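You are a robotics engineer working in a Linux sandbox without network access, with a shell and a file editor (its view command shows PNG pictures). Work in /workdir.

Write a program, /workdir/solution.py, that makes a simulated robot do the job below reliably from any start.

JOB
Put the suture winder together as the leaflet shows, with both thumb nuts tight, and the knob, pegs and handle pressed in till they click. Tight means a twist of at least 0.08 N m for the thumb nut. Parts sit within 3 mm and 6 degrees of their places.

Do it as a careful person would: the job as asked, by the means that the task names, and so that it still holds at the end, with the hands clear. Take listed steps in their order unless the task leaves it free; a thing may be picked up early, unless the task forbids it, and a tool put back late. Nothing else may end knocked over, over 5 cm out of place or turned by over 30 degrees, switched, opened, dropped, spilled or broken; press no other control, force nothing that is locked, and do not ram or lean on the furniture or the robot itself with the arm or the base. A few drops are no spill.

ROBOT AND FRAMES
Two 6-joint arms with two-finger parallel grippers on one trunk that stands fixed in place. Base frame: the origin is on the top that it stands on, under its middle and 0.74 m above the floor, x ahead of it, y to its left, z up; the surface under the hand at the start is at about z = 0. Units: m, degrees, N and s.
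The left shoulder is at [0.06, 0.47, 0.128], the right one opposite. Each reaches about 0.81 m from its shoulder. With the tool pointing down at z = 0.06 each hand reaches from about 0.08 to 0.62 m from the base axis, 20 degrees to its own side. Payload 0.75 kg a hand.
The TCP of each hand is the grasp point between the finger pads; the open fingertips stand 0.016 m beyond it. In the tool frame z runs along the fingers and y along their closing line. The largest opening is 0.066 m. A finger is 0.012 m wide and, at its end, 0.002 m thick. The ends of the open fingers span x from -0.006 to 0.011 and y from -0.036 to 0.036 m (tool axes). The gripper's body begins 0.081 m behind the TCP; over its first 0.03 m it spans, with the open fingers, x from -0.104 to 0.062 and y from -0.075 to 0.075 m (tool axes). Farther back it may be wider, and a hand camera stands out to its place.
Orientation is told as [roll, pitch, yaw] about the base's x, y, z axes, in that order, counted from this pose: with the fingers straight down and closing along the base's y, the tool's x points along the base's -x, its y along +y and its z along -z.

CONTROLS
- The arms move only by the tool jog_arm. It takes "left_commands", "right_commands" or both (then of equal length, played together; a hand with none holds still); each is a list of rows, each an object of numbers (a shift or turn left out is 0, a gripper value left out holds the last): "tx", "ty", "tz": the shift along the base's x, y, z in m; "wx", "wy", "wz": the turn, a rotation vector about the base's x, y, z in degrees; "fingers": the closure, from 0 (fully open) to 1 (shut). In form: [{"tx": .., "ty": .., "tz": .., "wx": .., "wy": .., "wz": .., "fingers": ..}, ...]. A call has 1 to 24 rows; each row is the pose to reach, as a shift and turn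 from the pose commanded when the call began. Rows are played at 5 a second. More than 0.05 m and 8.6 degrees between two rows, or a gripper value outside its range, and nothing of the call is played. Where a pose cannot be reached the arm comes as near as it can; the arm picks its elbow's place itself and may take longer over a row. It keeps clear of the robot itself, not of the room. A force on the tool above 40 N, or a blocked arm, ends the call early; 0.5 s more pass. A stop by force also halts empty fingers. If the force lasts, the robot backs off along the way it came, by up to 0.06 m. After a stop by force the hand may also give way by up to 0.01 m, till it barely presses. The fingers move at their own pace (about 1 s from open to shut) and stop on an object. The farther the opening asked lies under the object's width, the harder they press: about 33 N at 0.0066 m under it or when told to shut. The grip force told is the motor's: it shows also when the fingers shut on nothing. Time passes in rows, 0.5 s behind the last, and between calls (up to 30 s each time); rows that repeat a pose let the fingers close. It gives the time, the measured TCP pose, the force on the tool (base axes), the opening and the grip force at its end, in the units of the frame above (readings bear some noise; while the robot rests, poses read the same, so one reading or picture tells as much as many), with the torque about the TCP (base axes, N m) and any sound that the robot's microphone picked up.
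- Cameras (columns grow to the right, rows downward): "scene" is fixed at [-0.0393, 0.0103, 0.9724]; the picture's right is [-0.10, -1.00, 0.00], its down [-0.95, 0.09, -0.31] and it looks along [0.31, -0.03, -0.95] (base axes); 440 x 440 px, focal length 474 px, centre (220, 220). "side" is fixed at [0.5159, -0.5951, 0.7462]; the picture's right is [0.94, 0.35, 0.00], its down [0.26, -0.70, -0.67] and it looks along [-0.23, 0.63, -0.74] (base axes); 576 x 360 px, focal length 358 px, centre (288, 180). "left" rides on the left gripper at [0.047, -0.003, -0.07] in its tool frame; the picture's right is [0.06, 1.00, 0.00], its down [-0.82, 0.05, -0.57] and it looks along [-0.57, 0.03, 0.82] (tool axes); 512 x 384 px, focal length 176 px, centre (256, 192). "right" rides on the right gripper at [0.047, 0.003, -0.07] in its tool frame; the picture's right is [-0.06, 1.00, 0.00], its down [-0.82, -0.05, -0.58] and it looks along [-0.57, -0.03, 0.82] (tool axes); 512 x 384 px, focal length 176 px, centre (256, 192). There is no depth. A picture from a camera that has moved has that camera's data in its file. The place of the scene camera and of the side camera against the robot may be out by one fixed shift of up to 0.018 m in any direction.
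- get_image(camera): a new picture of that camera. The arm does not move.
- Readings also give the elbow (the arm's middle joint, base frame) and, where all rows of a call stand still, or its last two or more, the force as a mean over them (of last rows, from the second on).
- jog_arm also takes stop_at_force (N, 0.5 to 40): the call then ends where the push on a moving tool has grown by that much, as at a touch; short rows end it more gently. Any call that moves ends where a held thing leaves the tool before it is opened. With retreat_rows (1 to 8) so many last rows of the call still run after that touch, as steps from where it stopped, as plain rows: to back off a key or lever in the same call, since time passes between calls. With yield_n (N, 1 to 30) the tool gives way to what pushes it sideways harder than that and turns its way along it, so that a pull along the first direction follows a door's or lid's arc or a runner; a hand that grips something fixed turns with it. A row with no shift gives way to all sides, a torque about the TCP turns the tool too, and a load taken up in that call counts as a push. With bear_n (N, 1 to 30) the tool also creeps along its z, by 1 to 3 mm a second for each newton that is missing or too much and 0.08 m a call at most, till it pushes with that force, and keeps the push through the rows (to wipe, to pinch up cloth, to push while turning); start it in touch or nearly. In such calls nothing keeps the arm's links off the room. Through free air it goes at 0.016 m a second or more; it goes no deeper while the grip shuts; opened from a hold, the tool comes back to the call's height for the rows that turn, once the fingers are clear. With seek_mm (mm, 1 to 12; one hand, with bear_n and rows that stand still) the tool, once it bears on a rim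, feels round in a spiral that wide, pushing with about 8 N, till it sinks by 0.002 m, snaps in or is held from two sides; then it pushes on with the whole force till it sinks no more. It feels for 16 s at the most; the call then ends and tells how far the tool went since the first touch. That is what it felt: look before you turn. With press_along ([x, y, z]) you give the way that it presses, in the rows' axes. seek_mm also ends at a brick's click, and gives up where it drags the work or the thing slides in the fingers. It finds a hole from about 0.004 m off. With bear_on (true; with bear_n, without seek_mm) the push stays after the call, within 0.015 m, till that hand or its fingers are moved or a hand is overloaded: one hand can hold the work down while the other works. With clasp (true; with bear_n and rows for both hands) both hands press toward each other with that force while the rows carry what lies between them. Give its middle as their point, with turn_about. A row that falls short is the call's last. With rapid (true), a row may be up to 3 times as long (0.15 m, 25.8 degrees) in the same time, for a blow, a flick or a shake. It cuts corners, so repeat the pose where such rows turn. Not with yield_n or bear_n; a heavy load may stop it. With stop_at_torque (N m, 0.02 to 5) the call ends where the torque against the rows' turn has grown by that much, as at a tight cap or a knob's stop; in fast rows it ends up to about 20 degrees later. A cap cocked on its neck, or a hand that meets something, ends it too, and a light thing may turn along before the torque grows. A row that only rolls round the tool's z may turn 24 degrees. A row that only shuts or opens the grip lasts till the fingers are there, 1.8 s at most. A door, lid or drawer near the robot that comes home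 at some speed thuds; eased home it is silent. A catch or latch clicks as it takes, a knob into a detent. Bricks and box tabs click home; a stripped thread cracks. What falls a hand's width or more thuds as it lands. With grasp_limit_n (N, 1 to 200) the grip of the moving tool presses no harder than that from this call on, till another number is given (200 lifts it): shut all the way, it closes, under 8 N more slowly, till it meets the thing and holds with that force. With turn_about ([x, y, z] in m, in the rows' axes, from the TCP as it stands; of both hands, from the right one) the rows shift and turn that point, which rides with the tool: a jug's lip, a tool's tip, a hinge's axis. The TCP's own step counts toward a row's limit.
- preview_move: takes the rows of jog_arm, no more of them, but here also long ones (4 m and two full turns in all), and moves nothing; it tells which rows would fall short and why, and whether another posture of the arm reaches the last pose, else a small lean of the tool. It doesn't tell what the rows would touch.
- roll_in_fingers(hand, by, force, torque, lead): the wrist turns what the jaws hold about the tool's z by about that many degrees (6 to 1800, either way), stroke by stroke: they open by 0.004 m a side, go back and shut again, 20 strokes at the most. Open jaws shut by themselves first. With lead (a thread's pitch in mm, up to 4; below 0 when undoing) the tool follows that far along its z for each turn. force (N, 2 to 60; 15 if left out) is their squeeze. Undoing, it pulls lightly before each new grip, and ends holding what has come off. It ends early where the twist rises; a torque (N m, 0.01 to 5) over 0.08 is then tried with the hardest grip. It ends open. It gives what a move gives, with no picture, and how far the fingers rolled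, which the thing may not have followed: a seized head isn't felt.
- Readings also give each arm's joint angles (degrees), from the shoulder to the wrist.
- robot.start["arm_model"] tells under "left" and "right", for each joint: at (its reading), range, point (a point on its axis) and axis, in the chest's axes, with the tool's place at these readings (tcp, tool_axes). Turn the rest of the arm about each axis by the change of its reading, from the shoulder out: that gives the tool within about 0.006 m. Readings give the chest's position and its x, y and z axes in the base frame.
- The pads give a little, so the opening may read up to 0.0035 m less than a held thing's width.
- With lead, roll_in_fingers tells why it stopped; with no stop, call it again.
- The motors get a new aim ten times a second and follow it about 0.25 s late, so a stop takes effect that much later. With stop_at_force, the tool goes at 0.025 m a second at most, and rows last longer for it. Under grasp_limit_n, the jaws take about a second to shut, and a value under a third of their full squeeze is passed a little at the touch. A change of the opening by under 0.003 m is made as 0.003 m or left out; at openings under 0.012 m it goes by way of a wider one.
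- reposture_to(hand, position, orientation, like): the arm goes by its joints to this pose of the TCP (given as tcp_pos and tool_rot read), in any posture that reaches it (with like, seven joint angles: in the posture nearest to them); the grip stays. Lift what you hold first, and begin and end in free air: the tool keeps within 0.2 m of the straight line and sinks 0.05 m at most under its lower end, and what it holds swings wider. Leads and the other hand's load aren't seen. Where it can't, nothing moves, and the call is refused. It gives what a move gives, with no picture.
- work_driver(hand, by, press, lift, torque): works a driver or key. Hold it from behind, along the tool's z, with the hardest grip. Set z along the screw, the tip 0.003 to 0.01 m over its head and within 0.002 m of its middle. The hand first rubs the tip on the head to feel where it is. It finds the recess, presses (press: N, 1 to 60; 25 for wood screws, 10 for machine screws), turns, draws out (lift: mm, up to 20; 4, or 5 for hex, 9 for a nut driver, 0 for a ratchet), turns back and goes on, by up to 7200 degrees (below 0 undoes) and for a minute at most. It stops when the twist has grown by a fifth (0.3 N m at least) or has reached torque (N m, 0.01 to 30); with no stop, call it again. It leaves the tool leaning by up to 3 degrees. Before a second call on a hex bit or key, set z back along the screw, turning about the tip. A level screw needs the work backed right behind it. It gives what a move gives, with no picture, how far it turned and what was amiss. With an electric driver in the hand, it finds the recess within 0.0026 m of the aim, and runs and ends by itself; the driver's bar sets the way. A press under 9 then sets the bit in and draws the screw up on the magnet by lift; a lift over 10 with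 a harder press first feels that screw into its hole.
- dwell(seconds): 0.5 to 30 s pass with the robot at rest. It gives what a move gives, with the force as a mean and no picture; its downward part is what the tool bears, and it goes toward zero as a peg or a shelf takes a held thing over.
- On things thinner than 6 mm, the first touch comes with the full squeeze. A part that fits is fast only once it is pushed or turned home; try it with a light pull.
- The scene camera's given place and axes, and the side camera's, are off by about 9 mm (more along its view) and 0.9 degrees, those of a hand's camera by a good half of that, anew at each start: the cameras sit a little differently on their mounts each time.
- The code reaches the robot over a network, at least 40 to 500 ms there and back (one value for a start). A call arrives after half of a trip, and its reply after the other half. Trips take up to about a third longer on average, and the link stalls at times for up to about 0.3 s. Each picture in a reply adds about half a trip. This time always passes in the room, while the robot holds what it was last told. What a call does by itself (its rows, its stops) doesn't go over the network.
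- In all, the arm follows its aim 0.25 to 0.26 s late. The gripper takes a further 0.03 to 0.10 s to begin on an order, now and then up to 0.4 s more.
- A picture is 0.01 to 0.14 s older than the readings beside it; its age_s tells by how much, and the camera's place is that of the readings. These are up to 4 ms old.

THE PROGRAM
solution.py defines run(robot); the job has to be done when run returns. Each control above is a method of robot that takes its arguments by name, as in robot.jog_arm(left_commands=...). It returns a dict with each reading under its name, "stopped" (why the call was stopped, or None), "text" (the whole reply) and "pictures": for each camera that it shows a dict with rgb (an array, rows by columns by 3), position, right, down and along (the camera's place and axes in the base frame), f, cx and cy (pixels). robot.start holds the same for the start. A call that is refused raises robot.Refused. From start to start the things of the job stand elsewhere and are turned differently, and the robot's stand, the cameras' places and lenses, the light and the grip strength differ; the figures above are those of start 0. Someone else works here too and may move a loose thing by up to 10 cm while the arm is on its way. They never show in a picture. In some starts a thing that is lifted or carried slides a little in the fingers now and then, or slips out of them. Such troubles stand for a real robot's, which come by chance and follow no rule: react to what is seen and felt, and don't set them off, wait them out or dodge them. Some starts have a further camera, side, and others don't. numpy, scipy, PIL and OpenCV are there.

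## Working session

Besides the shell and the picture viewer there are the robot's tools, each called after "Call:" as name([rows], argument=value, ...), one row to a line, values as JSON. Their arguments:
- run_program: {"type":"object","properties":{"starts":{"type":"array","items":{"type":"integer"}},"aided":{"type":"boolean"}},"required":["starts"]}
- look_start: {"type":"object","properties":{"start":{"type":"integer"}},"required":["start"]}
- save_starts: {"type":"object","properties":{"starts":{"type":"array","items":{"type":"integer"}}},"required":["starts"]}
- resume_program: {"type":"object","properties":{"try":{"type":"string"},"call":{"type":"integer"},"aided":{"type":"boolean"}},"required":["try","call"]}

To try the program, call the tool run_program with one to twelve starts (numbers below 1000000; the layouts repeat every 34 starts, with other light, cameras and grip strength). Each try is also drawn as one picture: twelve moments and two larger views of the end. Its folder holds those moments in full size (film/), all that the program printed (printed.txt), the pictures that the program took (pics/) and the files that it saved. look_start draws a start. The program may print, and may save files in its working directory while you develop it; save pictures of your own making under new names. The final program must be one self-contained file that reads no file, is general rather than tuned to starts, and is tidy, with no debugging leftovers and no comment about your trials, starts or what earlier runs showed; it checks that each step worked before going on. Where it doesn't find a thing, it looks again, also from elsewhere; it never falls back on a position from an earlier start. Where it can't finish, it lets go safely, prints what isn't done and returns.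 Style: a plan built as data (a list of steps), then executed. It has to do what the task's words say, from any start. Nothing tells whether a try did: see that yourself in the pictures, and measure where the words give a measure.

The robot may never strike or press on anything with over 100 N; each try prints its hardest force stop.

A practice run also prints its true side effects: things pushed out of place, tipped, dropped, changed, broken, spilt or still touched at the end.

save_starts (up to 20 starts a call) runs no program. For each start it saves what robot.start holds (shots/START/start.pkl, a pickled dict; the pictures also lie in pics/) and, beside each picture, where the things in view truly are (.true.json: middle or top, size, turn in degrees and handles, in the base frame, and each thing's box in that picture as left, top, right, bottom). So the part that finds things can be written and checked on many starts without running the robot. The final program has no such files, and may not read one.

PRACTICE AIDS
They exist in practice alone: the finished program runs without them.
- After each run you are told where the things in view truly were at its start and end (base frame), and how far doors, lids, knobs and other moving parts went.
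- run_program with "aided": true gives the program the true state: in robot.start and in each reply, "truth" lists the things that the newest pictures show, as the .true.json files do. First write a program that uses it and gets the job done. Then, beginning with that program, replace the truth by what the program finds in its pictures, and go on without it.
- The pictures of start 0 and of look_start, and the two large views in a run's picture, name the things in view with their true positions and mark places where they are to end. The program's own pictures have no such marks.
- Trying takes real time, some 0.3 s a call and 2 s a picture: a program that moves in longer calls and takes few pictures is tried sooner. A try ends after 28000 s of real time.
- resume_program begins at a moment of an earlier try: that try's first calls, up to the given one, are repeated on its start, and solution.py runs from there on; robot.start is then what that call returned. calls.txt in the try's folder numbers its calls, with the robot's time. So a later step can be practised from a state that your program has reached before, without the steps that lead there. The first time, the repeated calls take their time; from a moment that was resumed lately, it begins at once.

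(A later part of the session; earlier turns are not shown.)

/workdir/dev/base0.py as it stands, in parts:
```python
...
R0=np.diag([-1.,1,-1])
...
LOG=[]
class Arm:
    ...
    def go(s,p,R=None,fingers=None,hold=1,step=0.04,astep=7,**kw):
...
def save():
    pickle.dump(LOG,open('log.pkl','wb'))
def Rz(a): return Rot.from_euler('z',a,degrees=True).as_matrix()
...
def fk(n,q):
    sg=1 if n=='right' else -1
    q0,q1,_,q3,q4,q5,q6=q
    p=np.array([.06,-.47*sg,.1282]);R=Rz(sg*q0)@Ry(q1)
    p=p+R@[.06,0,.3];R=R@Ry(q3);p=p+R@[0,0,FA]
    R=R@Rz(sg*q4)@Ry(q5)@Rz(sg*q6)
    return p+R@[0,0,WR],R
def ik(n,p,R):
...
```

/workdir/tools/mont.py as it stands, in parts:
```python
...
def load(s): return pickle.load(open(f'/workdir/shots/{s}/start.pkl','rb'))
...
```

View /workdir/tmp/a.png

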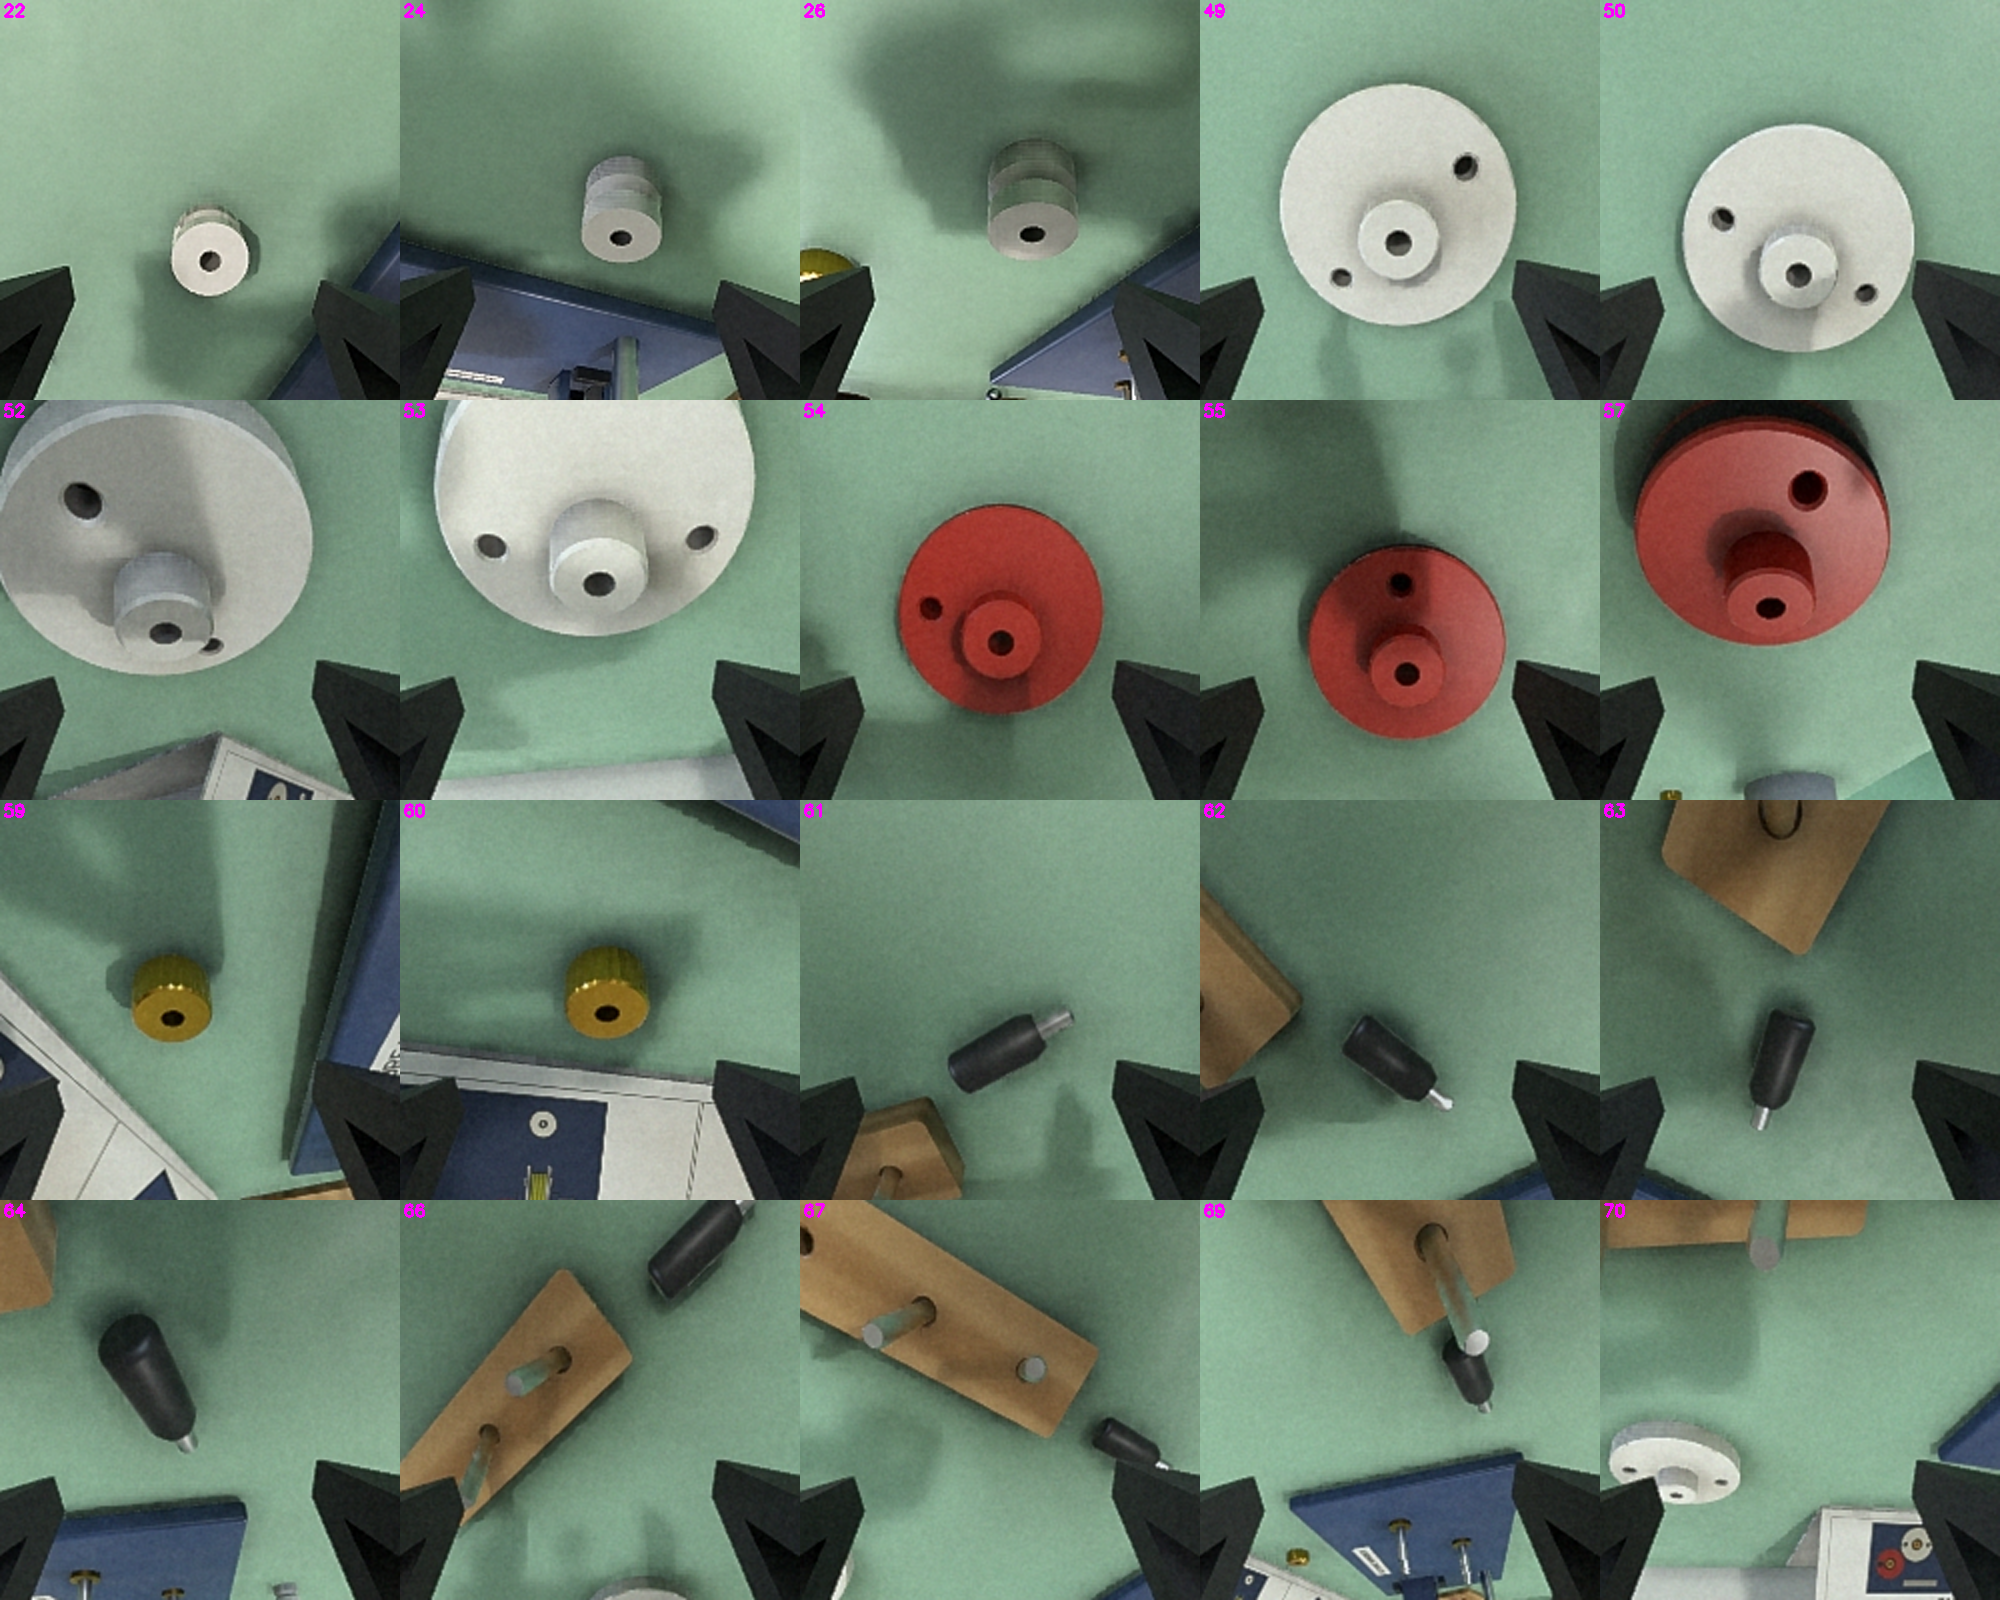

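View /workdir/tmp/b.png

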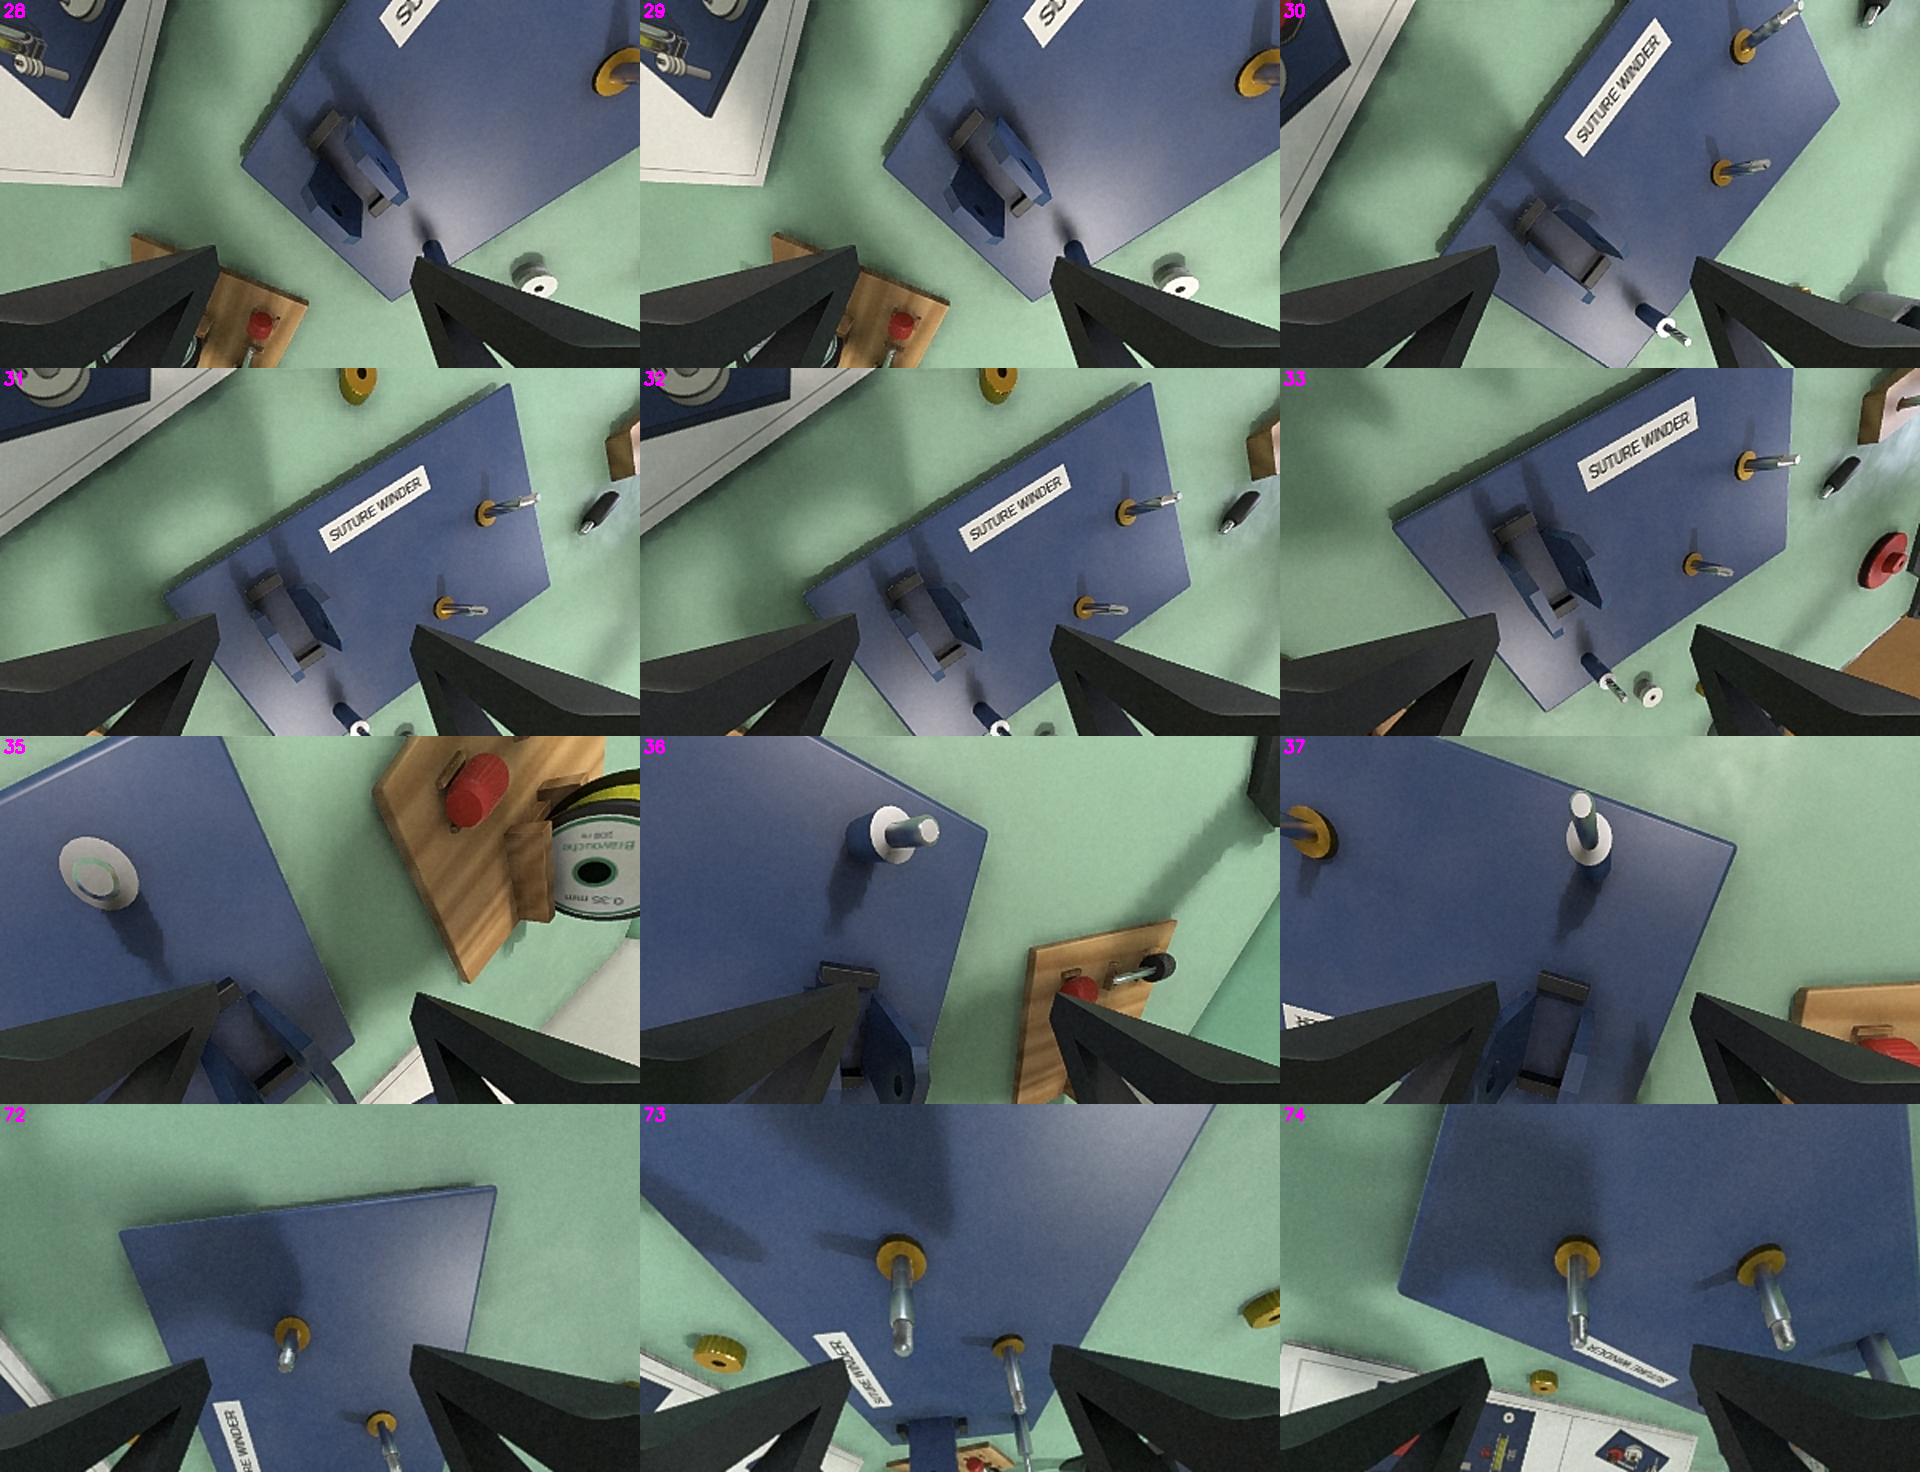

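```bash
cd /workdir; sed -n 38,62p runs/006_start24/printed.txt | cut -c1-150; python3 - <<'E'
import pickle
L=pickle.load(open('runs/006_start24/log.pkl','rb'))
M=[o for t,o in L if t=='move']
for i in (27,28,29,30): print(i,M[i]['text'][:700],'\n')
E
```

```text
left cmd [0.187 0.091 0.055] got [0.1862, 0.094, 0.0589] [-0.6, -30.5, 14.9] F [0.0, 4.3, 1.6] op 0.066 None []
left cmd [0.187 0.091 0.055] got [0.1848, 0.0946, 0.0486] [0.8, -34.4, -30.8] F [-0.1, -9.5, -4.0] op 0.066 None []
left cmd [0.187 0.091 0.055] got [0.1837, 0.0944, 0.0485] [-1.2, -33.6, -74.9] F [1.9, -6.7, -4.0] op 0.066 None []
left cmd [0.187 0.091 0.055] got [0.1847, 0.0949, 0.0573] [-0.4, -11.2, 59.7] F [-3.7, 10.3, -0.5] op 0.066 None []
left cmd [0.187 0.091 0.17 ] got [0.1863, 0.0925, 0.1555] [1.0, -12.8, 59.9] F [1.0, 0.3, -5.9] op 0.066 None []
left cmd [0.3606 0.127  0.17  ] got [0.358, 0.1293, 0.1692] [-0.2, -11.0, 59.8] F [-8.8, 10.6, -4.3] op 0.066 None []
left cmd [0.3606 0.127  0.145 ] got [0.3596, 0.1289, 0.1523] [-4.6, -7.8, 124.6] F [-6.1, 6.3, -0.9] op 0.066 None []
left cmd [0.3606 0.127  0.12  ] got [0.3598, 0.129, 0.1523] [-4.6, -7.8, 124.6] F [-5.5, 4.6, -0.3] op 0.066 None []
left cmd [0.3606 0.127  0.12  ] got [0.361, 0.13, 0.1522] [-4.6, -7.8, 124.8] F [-5.8, 5.0, -0.3] op 0.066 None []
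left cmd [0.3606 0.127  0.12  ] got [0.3622, 0.1292, 0.1385] [19.1, 17.1, 127.8] F [9.7, -9.3, 0.5] op 0.066 None []
left cmd [0.3606 0.127  0.12  ] got [0.3642, 0.1309, 0.1392] [18.7, 17.5, 146.8] F [10.6, -7.4, 0.3] op 0.066 None []
left cmd [0.3606 0.127  0.12  ] got [0.3639, 0.1311, 0.139] [18.7, 17.5, 146.8] F [9.8, -8.4, -0.1] op 0.066 None []
left cmd [0.3606 0.127  0.12  ] got [0.3615, 0.1354, 0.1487] [27.5, 3.4, 148.5] F [-9.7, 6.4, -2.0] op 0.066 None []
left cmd [0.3606 0.127  0.12  ] got [0.3627, 0.1355, 0.1494] [28.1, 3.5, 148.9] F [-2.6, 1.3, 0.8] op 0.066 None []
left cmd [0.3606 0.127  0.17  ] got [0.3623, 0.137, 0.1519] [28.2, 2.8, 148.8] F [-6.9, 4.6, -3.0] op 0.066 None []
left cmd [0.2809 0.134  0.17  ] got [0.3312, 0.1405, 0.1431] [28.4, 2.5, 148.4] F [11.0, -7.4, 0.8] op 0.066 None []
left cmd [0.2809 0.134  0.14  ] got [0.3295, 0.1433, 0.1249] [29.5, 4.5, 59.1] F [-10.0, 11.3, -3.0] op 0.066 None []
left cmd [0.2809 0.134  0.11  ] got [0.3288, 0.1437, 0.0808] [30.3, 6.9, -30.9] F [6.9, -13.5, -1.5] op 0.066 None []
left cmd [0.2809 0.134  0.11  ] got [0.3212, 0.1391, 0.096] [29.5, 6.0, 11.7] F [-13.3, 11.5, 0.2] op 0.0655 None []
left cmd [0.2809 0.134  0.11  ] got [0.326, 0.1401, 0.0823] [-3.1, 15.6, 7.5] F [7.5, -8.9, -0.4] op 0.066 None []
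left cmd [0.2809 0.134  0.11  ] got [0.3073, 0.1284, 0.0843] [-2.3, 15.9, 49.3] F [-6.7, -15.7, -0.9] op 0.0649 None []
left cmd [0.2809 0.134  0.11  ] got [0.3221, 0.1277, 0.0892] [0.4, 13.5, 95.0] F [7.5, -23.6, -5.4] op 0.066 None []
left cmd [0.2809 0.134  0.11  ] got [0.3282, 0.1276, 0.1133] [27.8, 8.7, 101.8] F [-1.0, -9.5, 11.9] op 0.0658 None []
left cmd [0.2809 0.134  0.11  ] got [0.3293, 0.121, 0.116] [29.0, 10.9, 122.4] F [-8.3, 5.7, -1.1] op 0.066 stopped in row 5 (left hand): the force on
left cmd [0.2809 0.134  0.17  ] got [0.3309, 0.1198, 0.1601] [29.8, 9.0, 122.1] F [0.1, -0.4, -5.5] op 0.066 None []
27 time: 134.0
left_tcp_pos: [0.1847, 0.0949, 0.0573]
left_tool_rot: [-0.4, -11.2, 59.7]
left_force: [-3.7, 10.3, -0.5]
left_mean force: [-2.89, 10.5, -0.32]
left_ft_torque: [-0.23, -0.06, -0.07]
left_opening: 0.066
left_finger_force: 0.0
left_joint angles: [75.7, 19.2, 0.0, 98.3, -8.6, 70.4, 138.8]
left_elbow: [0.0981, 0.3201, 0.3921]
right_tcp_pos: [0.2504, -0.352, 0.2568]
right_tool_rot: [0.1, 0.2, -0.1]
right_force: [0.4, 0.2, -0.1]
right_mean force: [-0.16, 0.13, 0.17]
right_ft_torque: [0.02, 0.02, 0.01]
right_opening: 0.066
right_finger_force: 0.2
right_joint angles: [31.6, -25.2, 0.0, 109.1, 0.3, 96.2, 31.7]
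right_elbow: [-0.003, -0.5091, 0.425]
left joints allow a turn about the tool's  

28 time: 142.1
left_tcp_pos: [0.3598, 0.129, 0.1523]
left_tool_rot: [-4.6, -7.8, 124.6]
left_force: [-5.5, 4.6, -0.3]
left_ft_torque: [0.01, -0.06, -0.04]
left_opening: 0.066
left_finger_force: 0.0
left_joint angles: [51.0, 24.9, 0.0, 70.0, -5.2, 92.5, 175.3]
left_elbow: [0.174, 0.3301, 0.375]
left hand out of reach, approached as far as the arm can: row 1 (row 1: joint 6 at its end (1 is at the shoulder); short by 0.003 m and 7.0 degrees)
right_tcp_pos: [0.2504, -0.352, 0.2568]
right_tool_rot: [0.1, 0.2, -0.1]
right_force: [0.1, -0.7, -0.3]
right_ft_torque: [-0.03, 0.01, 0.01]
right_opening: 0.066
right_finger_force: 0.0
right_joint angles: [31.6, -25.2, 0.0, 109.1, 0.3, 96.2, 31.7]
right_elbo 

29 time: 143.6
left_tcp_pos: [0.361, 0.13, 0.1522]
left_tool_rot: [-4.6, -7.8, 124.8]
left_force: [-5.8, 5.0, -0.3]
left_ft_torque: [0.0, -0.03, 0.01]
left_opening: 0.066
left_finger_force: 0.1
left_joint angles: [50.8, 24.9, 0.0, 69.9, -5.2, 92.5, 175.3]
left_elbow: [0.174, 0.3301, 0.375]
left hand out of reach, approached as far as the arm can: row 1 (row 1: joint 6 at its end (1 is at the shoulder); short by 0.001 m and 6.0 degrees)
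right_tcp_pos: [0.2504, -0.352, 0.2568]
right_tool_rot: [0.1, 0.2, -0.1]
right_force: [-0.3, 0.3, -0.7]
right_ft_torque: [-0.03, -0.02, -0.01]
right_opening: 0.066
right_finger_force: 0.0
right_joint angles: [31.6, -25.2, 0.0, 109.1, 0.3, 96.2, 31.7]
right_elbow: 

30 time: 146.4
left_tcp_pos: [0.3622, 0.1292, 0.1385]
left_tool_rot: [19.1, 17.1, 127.8]
left_force: [9.7, -9.3, 0.5]
left_mean force: [9.72, -8.28, 0.29]
left_ft_torque: [0.15, 0.13, -0.12]
left_opening: 0.066
left_finger_force: 0.1
left_joint angles: [38.7, 12.6, 0.0, 94.6, 25.5, 63.1, 153.8]
left_elbow: [0.1572, 0.393, 0.4079]
right_tcp_pos: [0.2504, -0.352, 0.2568]
right_tool_rot: [0.1, 0.2, -0.1]
right_force: [0.5, -0.8, -0.1]
right_mean force: [0.53, 0.35, 0.04]
right_ft_torque: [-0.01, -0.03, -0.01]
right_opening: 0.066
right_finger_force: 0.1
right_joint angles: [31.6, -25.2, 0.0, 109.1, 0.3, 96.2, 31.7]
right_elbow: [-0.003, -0.5091, 0.425]
left joints allow a turn about the tool's z o 
```

```bash
cd /workdir; cat dev/base0.py > tmp/t.py; cat >> tmp/t.py <<'E'
np.set_printoptions(precision=2,suppress=True,linewidth=200)
L=pickle.load(open('runs/006_start24/log.pkl','rb'))
M=[o for t,o in L if t=='move']
prev=None
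for i,o in enumerate(M):
    n='left' if i<49 else 'right'
    if 28<=i<49 or i>81: continue
    qc=ik(n,*o['cmd']);q=np.array(o[n+'_joint angles'])
    k=[0,1,3,4,5,6]
    p,R=fk(n,q)
    if prev is not None: print(i,q[k],'err',(q-qc)[k],'dir',np.sign(qc-prev)[k].astype(int),'fk',(p-o[n+'_tcp_pos'])*1000)
    prev=qc
E
python3 tmp/t.py
```

```text
1 [ 23.9  -7.1 129.4   1.5  58.6 -52.4] err [-0.8  -0.31 -0.57  1.5   1.78 -2.1 ] dir [0 0 0 1 1 1] fk [ 0.11 -0.16  0.08]
2 [ 24.2  -7.1 130.2   0.3  57.2  38.8] err [-0.5  -0.31  0.23  0.3   0.38 -0.9 ] dir [ 0  0  0  0 -1  1] fk [ 0.5  -0.4  -0.11]
3 [ 42.3 -16.  145.5 -40.1  40.9  85.8] err [-0.26 -0.38  0.32  0.24  0.22 -0.71] dir [ 1 -1  1 -1 -1  1] fk [ 0.23 -0.4  -0.35]
4 [ 19.4 -24.4 154.   24.2  17.8 -31.9] err [-1.54 -0.29 -0.33  5.02  1.84 -5.97] dir [-1 -1  1  1 -1 -1] fk [ 1.02 -0.13  0.31]
5 [   0.   -12.3  143.8   47.3   50.5 -106.8] err [-1.09 -0.6  -0.05 -0.44  2.38  0.11] dir [-1  1 -1  1  1 -1] fk [ 0.63  0.18 -0.17]
6 [ 32.8  -8.  131.4 -13.   57.3  99.3] err [ 0.85 -1.39  0.93 -1.07  0.24  0.76] dir [ 1  1 -1 -1  1  1] fk [ 0.52 -0.28 -0.1 ]
7 [ 34.    1.9 118.5   1.   60.8 -71.7] err [-0.56 -0.29 -0.57  1.    2.06 -1.26] dir [ 1  1 -1  1  1 -1] fk [ 0.21 -0.18 -0.2 ]
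8 [ 33.8   1.9 118.8   1.3  60.  -42. ] err [-0.76 -0.29 -0.27  1.3   1.26 -1.56] dir [ 0  0  0 -1  0  1] fk [0.26 0.19 0.04]
9 [ 34.3   1.9 119.5   0.3  58.7  48.9] err [-0.26 -0.29  0.43  0.3  -0.04 -0.66] dir [0 0 0 1 0 1] fk [ 0.5  -0.54 -0.15]
10 [ 50.6  -3.6 132.9 -39.4  45.5  92. ] err [-0.1   0.15  0.27  0.5   0.22 -0.93] dir [ 1 -1  1 -1 -1  1] fk [ 0.11 -0.51 -0.23]
11 [ 36.3 -13.1 145.1 -11.1  14.3  15.8] err [-0.71  0.04  0.11  5.8   0.37 -6.38] dir [-1 -1  1  1 -1 -1] fk [ 0.24 -0.52 -0.15]
12 [ 16.9  -6.7 137.8  49.6  41.2 -94.6] err [-0.48 -0.52  0.05 -0.23  1.86  0.15] dir [-1  1 -1  1  1 -1] fk [ 0.37 -0.61 -0.13]
13 [ 41.2   2.1 119.3 -12.3  60.9 106.8] err [ 0.66 -1.17  0.94 -1.01  0.2   0.52] dir [ 1  1 -1 -1  1  1] fk [ 0.41 -0.38  0.08]
14 [ 18.2   3.3 103.7   0.7  74.4 -86.9] err [-0.43  0.04 -0.56  0.7   1.92 -0.53] dir [-1 -1 -1  1  1 -1] fk [ 0.47 -0.42  0.01]
15 [ 18.    3.3 103.7   1.1  73.9 -57.5] err [-0.63  0.04 -0.56  1.1   1.42 -1.13] dir [ 0  0  0  1 -1  1] fk [ 0.32  0.06 -0.3 ]
16 [ 18.2   3.3 104.5   0.4  72.5  32.8] err [-0.43  0.04  0.24  0.4   0.02 -0.83] dir [0 0 0 1 1 1] fk [0.65 0.04 0.15]
17 [ 29.5  -8.2 124.  -28.6  46.6  60.8] err [-0.33  0.63  0.2   0.42 -0.   -0.79] dir [ 1 -1  1 -1 -1  1] fk [ 0.23 -0.11 -0.55]
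18 [ 12.7 -13.7 131.1  21.   31.5 -32.5] err [-0.78  0.58 -0.12  2.28  0.96 -2.57] dir [-1 -1  1  1 -1 -1] fk [ 0.24  0.2  -0.58]
19 [  0.5  -2.9 119.   39.7  61.6 -93.4] err [-0.45 -0.13 -0.07  0.01  1.88  0.08] dir [-1  1 -1  1  1 -1] fk [ 0.33 -0.24 -0.34]
20 [ 24.3   1.5 106.6 -11.3  70.9  87.6] err [ 0.21 -1.    0.77 -0.77 -0.04  0.12] dir [ 1  1 -1 -1  1  1] fk [ 0.67 -0.51 -0.16]
21 [ 71.1  14.7 103.5   1.2  62.  -34.5] err [-0.37 -0.77 -0.23  1.2   1.2  -0.97] dir [ 1  1 -1  1 -1 -1] fk [-0.22 -0.42  0.02]
22 [ 71.1  14.8 104.1   1.   61.   -4.7] err [-0.37 -0.67  0.37  1.    0.2  -1.17] dir [0 0 0 1 1 1] fk [ 0.32 -0.49 -0.14]
23 [ 71.9  14.8 104.6  -0.9  60.7  87.2] err [ 0.43 -0.67  0.87 -0.9  -0.1   0.73] dir [ 0  0  0  1 -1  1] fk [-0.27 -0.24 -0.23]
24 [ 86.   18.1 105.  -33.   66.5 116.8] err [ 0.29 -0.98  0.96 -0.66 -0.21  0.43] dir [ 1  1  1 -1  1  1] fk [ 0.26 -0.45 -0.43]
25 [ 85.3   8.  124.7 -50.   37.6  92.8] err [ 0.21  0.55  0.58 -0.03 -0.29  0.02] dir [-1 -1  1 -1 -1 -1] fk [-0.1  -0.55 -0.22]
26 [ 69.8   2.4 132.2  18.6  12.6 -22.5] err [-0.26  0.74  0.09  4.47  0.92 -4.6 ] dir [-1 -1  1  1 -1 -1] fk [-0.   -0.9  -0.21]
27 [ 75.7  19.2  98.3  -8.6  70.4 138.8] err [ 0.7  -0.46  0.45 -1.08  0.64  0.75] dir [ 1  1 -1 -1  1  1] fk [ 0.14 -0.62 -0.27]
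49 [ 25.4  14.9 101.   -0.3  63.   69.6] err [-0.29 -1.66  0.67 -0.3  -0.12 -0.4 ] dir [-1 -1  1  1 -1 -1] fk [ 0.21  0.22 -0.42]
50 [ 25.   15.7 100.6   1.2  63.8  -0.9] err [-0.69 -0.86  0.27  1.2   0.68 -0.9 ] dir [ 0  0  0 -1 -1 -1] fk [ 0.48 -0.05 -0.11]
51 [ 24.8  16.5  99.3   1.3  65.8 -70.9] err [-0.89 -0.06 -1.03  1.3   2.68 -0.9 ] dir [ 0  0  0  1  1 -1] fk [ 0.17  0.29 -0.24]
52 [ 14.2   6.6 123.9  47.5  33.4 -78.6] err [-1.05  1.2  -1.08  0.01  3.09 -0.4 ] dir [-1 -1  1  1 -1 -1] fk [0.6  0.23 0.58]
53 [ 35.4   3.7 125.9 -46.5  29.6  76.5] err [-0.73 -1.7   0.92  0.99 -0.71 -1.7 ] dir [ 1  0  0 -1  0  1] fk [0.5  0.8  0.43]
54 [ 81.1 -26.4 146.3  -0.5  58.8  70.7] err [ 0.41 -2.68 -0.56 -0.5   1.94  0.7 ] dir [ 1 -1  1  1  1 -1] fk [-0.01  0.4  -0.1 ]
55 [ 79.7 -26.2 146.6   0.9  58.9  -1.4] err [-0.99 -2.48 -0.26  0.9   2.04 -1.4 ] dir [ 0  0  0 -1 -1 -1] fk [-0.2   0.33 -0.01]
56 [ 79.  -24.8 145.9   1.3  60.1 -71.9] err [-1.69 -1.08 -0.96  1.3   3.24 -1.9 ] dir [ 0  0  0 -1 -1 -1] fk [0.24 0.76 0.12]
57 [ 44.2 -39.6 162.6  43.3  51.8 -92.7] err [-2.82 -0.6  -1.44 -1.12  4.54 -0.2 ] dir [-1 -1  1  1 -1 -1] fk [ 0.08  0.18 -0.09]
58 [115.1 -43.3 164.4 -43.   49.6  90.4] err [ 0.74 -4.3   0.36  1.42  2.34 -2.1 ] dir [ 1 -1  1 -1 -1  1] fk [-0.13  0.42  0.19]
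59 [ 42.   35.6  78.6  33.5  42.3 -58.1] err [-0.76 -0.5   0.21  1.83  1.64 -1.7 ] dir [-1  1 -1  1 -1 -1] fk [ 0.25 -0.1  -0.99]
60 [ 55.5  34.9  80.5 -31.2  39.2  55.6] err [-0.48 -1.2   2.11  0.47 -1.46 -0.8 ] dir [ 1  0  0 -1  0  1] fk [ 0.09  0.22 -0.72]
61 [ 56.8   5.2 117.9  -0.7  56.2  70.6] err [ 0.35 -1.8   1.16 -0.7  -0.06  0.6 ] dir [ 1 -1  1  1  1  1] fk [-0.04  0.18  0.02]
62 [ 55.7   5.5 117.5   1.1  56.6  -0.8] err [-0.75 -1.5   0.76  1.1   0.34 -0.8 ] dir [ 0  0  0 -1 -1 -1] fk [ 0.39  0.31 -0.19]
63 [ 55.5   6.4 116.2   1.2  58.7 -71.5] err [-0.95 -0.6  -0.54  1.2   2.44 -1.5 ] dir [ 0  0  0  1  1 -1] fk [ 0.56 -0.01 -0.21]
64 [ 42.   -2.7 138.1  54.3  31.5 -88.6] err [-1.34  0.38 -0.81 -1.09  3.06  0.76] dir [-1 -1  1  1 -1 -1] fk [0.71 0.43 0.35]
65 [ 68.8  -5.6 140.3 -54.9  27.7  88. ] err [-0.76 -2.52  1.39  0.49 -0.74 -1.36] dir [ 1  0  0 -1  0  1] fk [ 0.25  0.27 -0.45]
66 [ 45.8  -4.1 118.1  -0.5  65.1  69.9] err [ 0.04 -1.74  0.81 -0.5   0.02 -0.1 ] dir [-1  1 -1  1  1 -1] fk [0.36 0.06 0.13]
67 [ 44.9  -3.6 117.5   1.1  65.9  -0.8] err [-0.86 -1.24  0.21  1.1   0.82 -0.8 ] dir [ 0  0  0 -1 -1 -1] fk [ 0.08 -0.04 -0.24]
68 [ 44.7  -2.8 116.7   1.   67.4 -70.8] err [-1.06 -0.44 -0.59  1.    2.32 -0.8 ] dir [ 0  0  0  1  1 -1] fk [ 0.35 -0.42 -0.49]
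69 [ 29.7 -15.1 137.9  41.4  40.9 -74.5] err [-1.47  0.45 -1.12  0.08  3.32 -0.7 ] dir [-1 -1  1  1 -1 -1] fk [0.33 0.44 0.2 ]
70 [ 59.7 -17.8 139.6 -39.8  37.6  71.5] err [-0.65 -2.25  0.58  1.52  0.02 -2.3 ] dir [ 1  0  0 -1 -1  1] fk [0.35 0.59 0.31]
71 [58.4 26.  79.  -0.6 74.4 78.4] err [ 0.17 -1.67  2.   -0.6  -0.92  0.17] dir [-1  1 -1  1  1  1] fk [-0.18  0.28 -0.39]
72 [ 57.6  27.3  77.    1.2  76.5 -27.6] err [-0.63 -0.37 -0.    1.2   1.18 -0.83] dir [ 0  0  0  1  0 -1] fk [ 0.53  0.08 -0.47]
73 [ 49.7  14.5 106.9  35.8  37.1 -60.5] err [-0.79  1.52 -0.84  0.73  2.66 -1.04] dir [-1 -1  1  1 -1 -1] fk [ 0.24 -0.01 -0.61]
74 [ 62.9  11.3 110.7 -25.8  28.3  41.9] err [-0.81 -0.33  0.97  2.62 -0.69 -3.22] dir [ 1 -1  1 -1 -1  1] fk [ 0.14  0.66 -0.16]
75 [ 69.6  21.2  92.4 -33.7  61.4  89.3] err [-0.16 -1.49  1.8  -0.72 -1.01  0.04] dir [ 1  1 -1 -1  1  1] fk [ 0.15  0.63 -0.2 ]
76 [ 57.6  27.7  76.3   1.2  77.6 -72.5] err [-0.63  0.03 -0.7   1.2   2.28 -0.73] dir [-1  1 -1  1  1 -1] fk [ 0.32  0.16 -0.43]
77 [63.6 40.9 56.3 -0.7 84.1 83.7] err [ 0.11  0.61  1.19 -0.7  -0.5   0.21] dir [ 1  1 -1 -1  1  1] fk [ 0.    0.41 -0.76]
78 [ 63.   40.7  55.4   1.1  85.2 -22. ] err [-0.49  0.41  0.29  1.1   0.6  -0.49] dir [ 0  0  0  1  0 -1] fk [0.22 0.22 0.22]
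79 [ 57.2  23.   94.3  28.9  37.2 -47.2] err [-0.72  1.78 -0.65  1.79  2.25 -1.71] dir [-1 -1  1  1 -1 -1] fk [ 0.29  0.77 -0.42]
80 [ 69.   20.6  95.8 -27.6  35.2  47.1] err [-0.51 -0.94  1.36  1.02 -0.95 -1.56] dir [ 1  1 -1 -1  1  1] fk [-0.1   0.85  0.34]
81 [ 73.9  33.5  72.1 -31.8  70.6  87.9] err [-0.09 -1.28  1.98 -0.66 -1.04 -0.22] dir [ 1  1 -1 -1  1  1] fk [ 0.02  0.16 -0.01]
```

```bash
cd /workdir; cat dev/base0.py > solution.py; cat >> solution.py <<'E'
def torpy(R): return [float(a) for a in Rot.from_matrix(R@R0.T).as_euler('xyz',degrees=True)]
def run(robot):
    L=Arm(robot,'left');R=Arm(robot,'right')
    print(robot.preview_move(right_commands=[{'tx':0.0}]))
    print(robot.preview_move(right_commands=[{'tx':0.5}]))
    A=R
    t0=time.time()
    for p,yaw in (([0.3,-0.1,0.15],40),([0.25,-0.3,0.15],0)):
        Q=Rz(yaw)@R0
        o=robot.reposture_to(hand='right',position=p,orientation=torpy(Q));print(o['text'])
        A.p=np.array(p);A.R=Q
        q0=ik('right',A.p,A.R)
        for j in (0,1,3,4,5,6):
            for d in (3,2.5,2,1.5,1,.5,0,-.5,-1,-3,-2.5,-2,-1.5,-1,-.5,0,.25,.5,0):
                q=q0.copy();q[j]+=d
                o=A.go(*fk('right',q),hold=1);o['qc']=q;LOG.append((j,o))
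        o=robot.dwell(seconds=5);print(o['text'])
    print(time.time()-t0,len(LOG));t0=time.time()
    for i in range(5): robot.get_image(camera='right')
    print(time.time()-t0)
    save()
E
```

```text
(no output)
```

Call:
run_program(starts=[24])

```text
start 24: the program ran to its end; ended at 296 s after 239 calls; force stops 0; side effects: none; picture: runs/007_start24/film.png
truly, at the start (base frame, m): winder base middle [0.322, 0.03, 0.04], turned -95.0 degrees; yellow line reel middle [0.404, 0.354, 0.055], turned -36.0 degrees; reel axle middle [0.31, 0.355, 0.022], turned -156.0 degrees; guide roller middle [0.187, 0.091, 0.01], turned 10.0 degrees; winding wheel middle [0.43, -0.292, 0.014], turned -98.0 degrees; crank wheel middle [0.09, -0.287, 0.014], turned -100.0 degrees; axle knob middle [0.33, 0.284, 0.022], turned -165.0 degrees; thumb nut middle [0.447, -0.019, 0.006], turned -122.0 degrees; thumb nut middle [0.124, 0.024, 0.006], turned 56.0 degrees; winding peg middle [0.283, -0.241, 0.038], turned -90.0 degrees; winding peg middle [0.282, -0.286, 0.038], turned -90.0 degrees; crank handle middle [0.251, -0.182, 0.008], turned 10.0 degrees; peg block middle [0.282, -0.286, 0.009], turned -90.0 degrees; leaflet middle [0.582, 0.035, 0.133], turned -90.0 degrees; spool rest middle [0.365, 0.344, 0.017], turned -75.0 degrees
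truly, at the end (base frame, m): winder base middle [0.322, 0.03, 0.04], turned -95.0 degrees; yellow line reel middle [0.404, 0.354, 0.055], turned -36.0 degrees; reel axle middle [0.31, 0.355, 0.022], turned -156.0 degrees; guide roller middle [0.187, 0.091, 0.01], turned 10.0 degrees; winding wheel middle [0.43, -0.292, 0.014], turned -98.0 degrees; crank wheel middle [0.09, -0.287, 0.014], turned -100.0 degrees; axle knob middle [0.33, 0.284, 0.022], turned -165.0 degrees; thumb nut middle [0.447, -0.019, 0.006], turned -122.0 degrees; thumb nut middle [0.124, 0.024, 0.006], turned 56.0 degrees; winding peg middle [0.283, -0.241, 0.038], turned -90.0 degrees; winding peg middle [0.282, -0.286, 0.038], turned -90.0 degrees; crank handle middle [0.251, -0.182, 0.008], turned 10.0 degrees; peg block middle [0.282, -0.286, 0.009], turned -90.0 degrees; spool rest middle [0.365, 0.344, 0.017], turned -75.0 degrees; leaflet middle [0.582, 0.035, 0.133], turned -90.0 degrees
ght cmd [ 0.25 -0.3   0.15] got [0.249, -0.3018, 0.1462] [-0.7, 0.6, -1.6] F [0.9, 0.5, 0.2] op 0.066 None []
right cmd [ 0.25 -0.3   0.15] got [0.2492, -0.302, 0.1462] [-0.6, 0.7, -0.5] F [0.6, 0.9, 0.9] op 0.066 None []
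right cmd [ 0.25 -0.3   0.15] got [0.249, -0.3017, 0.1462] [-0.7, 0.6, -0.3] F [0.5, -0.4, 0.7] op 0.066 None []
right cmd [ 0.25 -0.3   0.15] got [0.249, -0.3017, 0.1463] [-0.6, 0.6, 0.3] F [1.4, 0.0, 0.2] op 0.066 None []
right cmd [ 0.25 -0.3   0.15] got [0.2491, -0.3018, 0.1463] [-0.7, 0.6, 0.3] F [0.7, 0.1, 1.3] op 0.066 None []
right cmd [ 0.25 -0.3   0.15] got [0.2487, -0.3014, 0.1462] [-0.5, 0.8, 2.8] F [-0.9, -0.5, -2.5] op 0.066 None []
right cmd [ 0.25 -0.3   0.15] got [0.2492, -0.3018, 0.1463] [-0.6, 0.7, 2.4] F [1.4, -0.2, 0.4] op 0.066 None []
right cmd [ 0.25 -0.3   0.15] got [0.2492, -0.3018, 0.1463] [-0.6, 0.7, 2.4] F [0.9, -0.9, -0.4] op 0.066 None []
right cmd [ 0.25 -0.3   0.15] got [0.2492, -0.3019, 0.1464] [-0.5, 0.8, 1.5] F [-3.0, -1.9, -1.6] op 0.066 None []
right cmd [ 0.25 -0.3   0.15] got [0.2494, -0.3021, 0.1464] [-0.7, 0.6, 1.0] F [0.6, 0.6, -0.2] op 0.066 None []
right cmd [ 0.25 -0.3   0.15] got [0.2489, -0.3014, 0.1464] [-0.5, 0.8, 0.9] F [-2.5, -1.9, -3.6] op 0.066 None []
right cmd [ 0.25 -0.3   0.15] got [0.2495, -0.3015, 0.1465] [-0.5, 0.6, 0.4] F [1.5, -0.2, 1.8] op 0.066 None []
right cmd [ 0.25 -0.3   0.15] got [0.2493, -0.3013, 0.1465] [-0.5, 0.6, -0.1] F [-0.6, -0.5, -0.3] op 0.066 None []
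right cmd [ 0.25 -0.3   0.15] got [0.2492, -0.3013, 0.1465] [-0.6, 0.6, -0.5] F [0.1, -0.4, 0.5] op 0.066 None []
right cmd [ 0.25 -0.3   0.15] got [0.2493, -0.3014, 0.1465] [-0.6, 0.6, -0.1] F [-2.1, -2.5, -1.2] op 0.066 None []
time: 294.0
left_tcp_pos: [0.3008, 0.1885, 0.2719]
left_tool_rot: [0.4, 0.5, 0.0]
left_force: [-0.4, 0.1, -0.3]
left_mean force: [0.04, 0.05, -0.04]
left_ft_torque: [0.05, -0.04, 0.04]
left_opening: 0.066
left_finger_force: 0.0
left_joint angles: [49.4, 3.2, 0.0, 77.7, 0.1, 99.7, 49.4]
left_elbow: [0.1101, 0.4122, 0.4239]
right_tcp_pos: [0.2495, -0.3013, 0.1467]
right_tool_rot: [-0.6, 0.6, -0.1]
right_force: [-1.6, -1.5, -0.8]
right_mean force: [-2.0, -1.66, -0.95]
right_ft_torque: [0.11, -0.06, -0.03]
right_opening: 0.066
right_finger_force: 0.1
right_joint angles: [41.7, -17.0, 0.0, 123.6, 0.0, 74.2, 41.8]
right_elbow: [0.0368, -0.49, 0.4318]
chest position: [-0.0002, -0.0, 0.1279]
chest axes: [[1.0, 0.0, 0.0], [0.0, 1.0, 0.0], [0.0, 0.0, 1.0]]
74.17382764816284 228
1.9200339317321777
```

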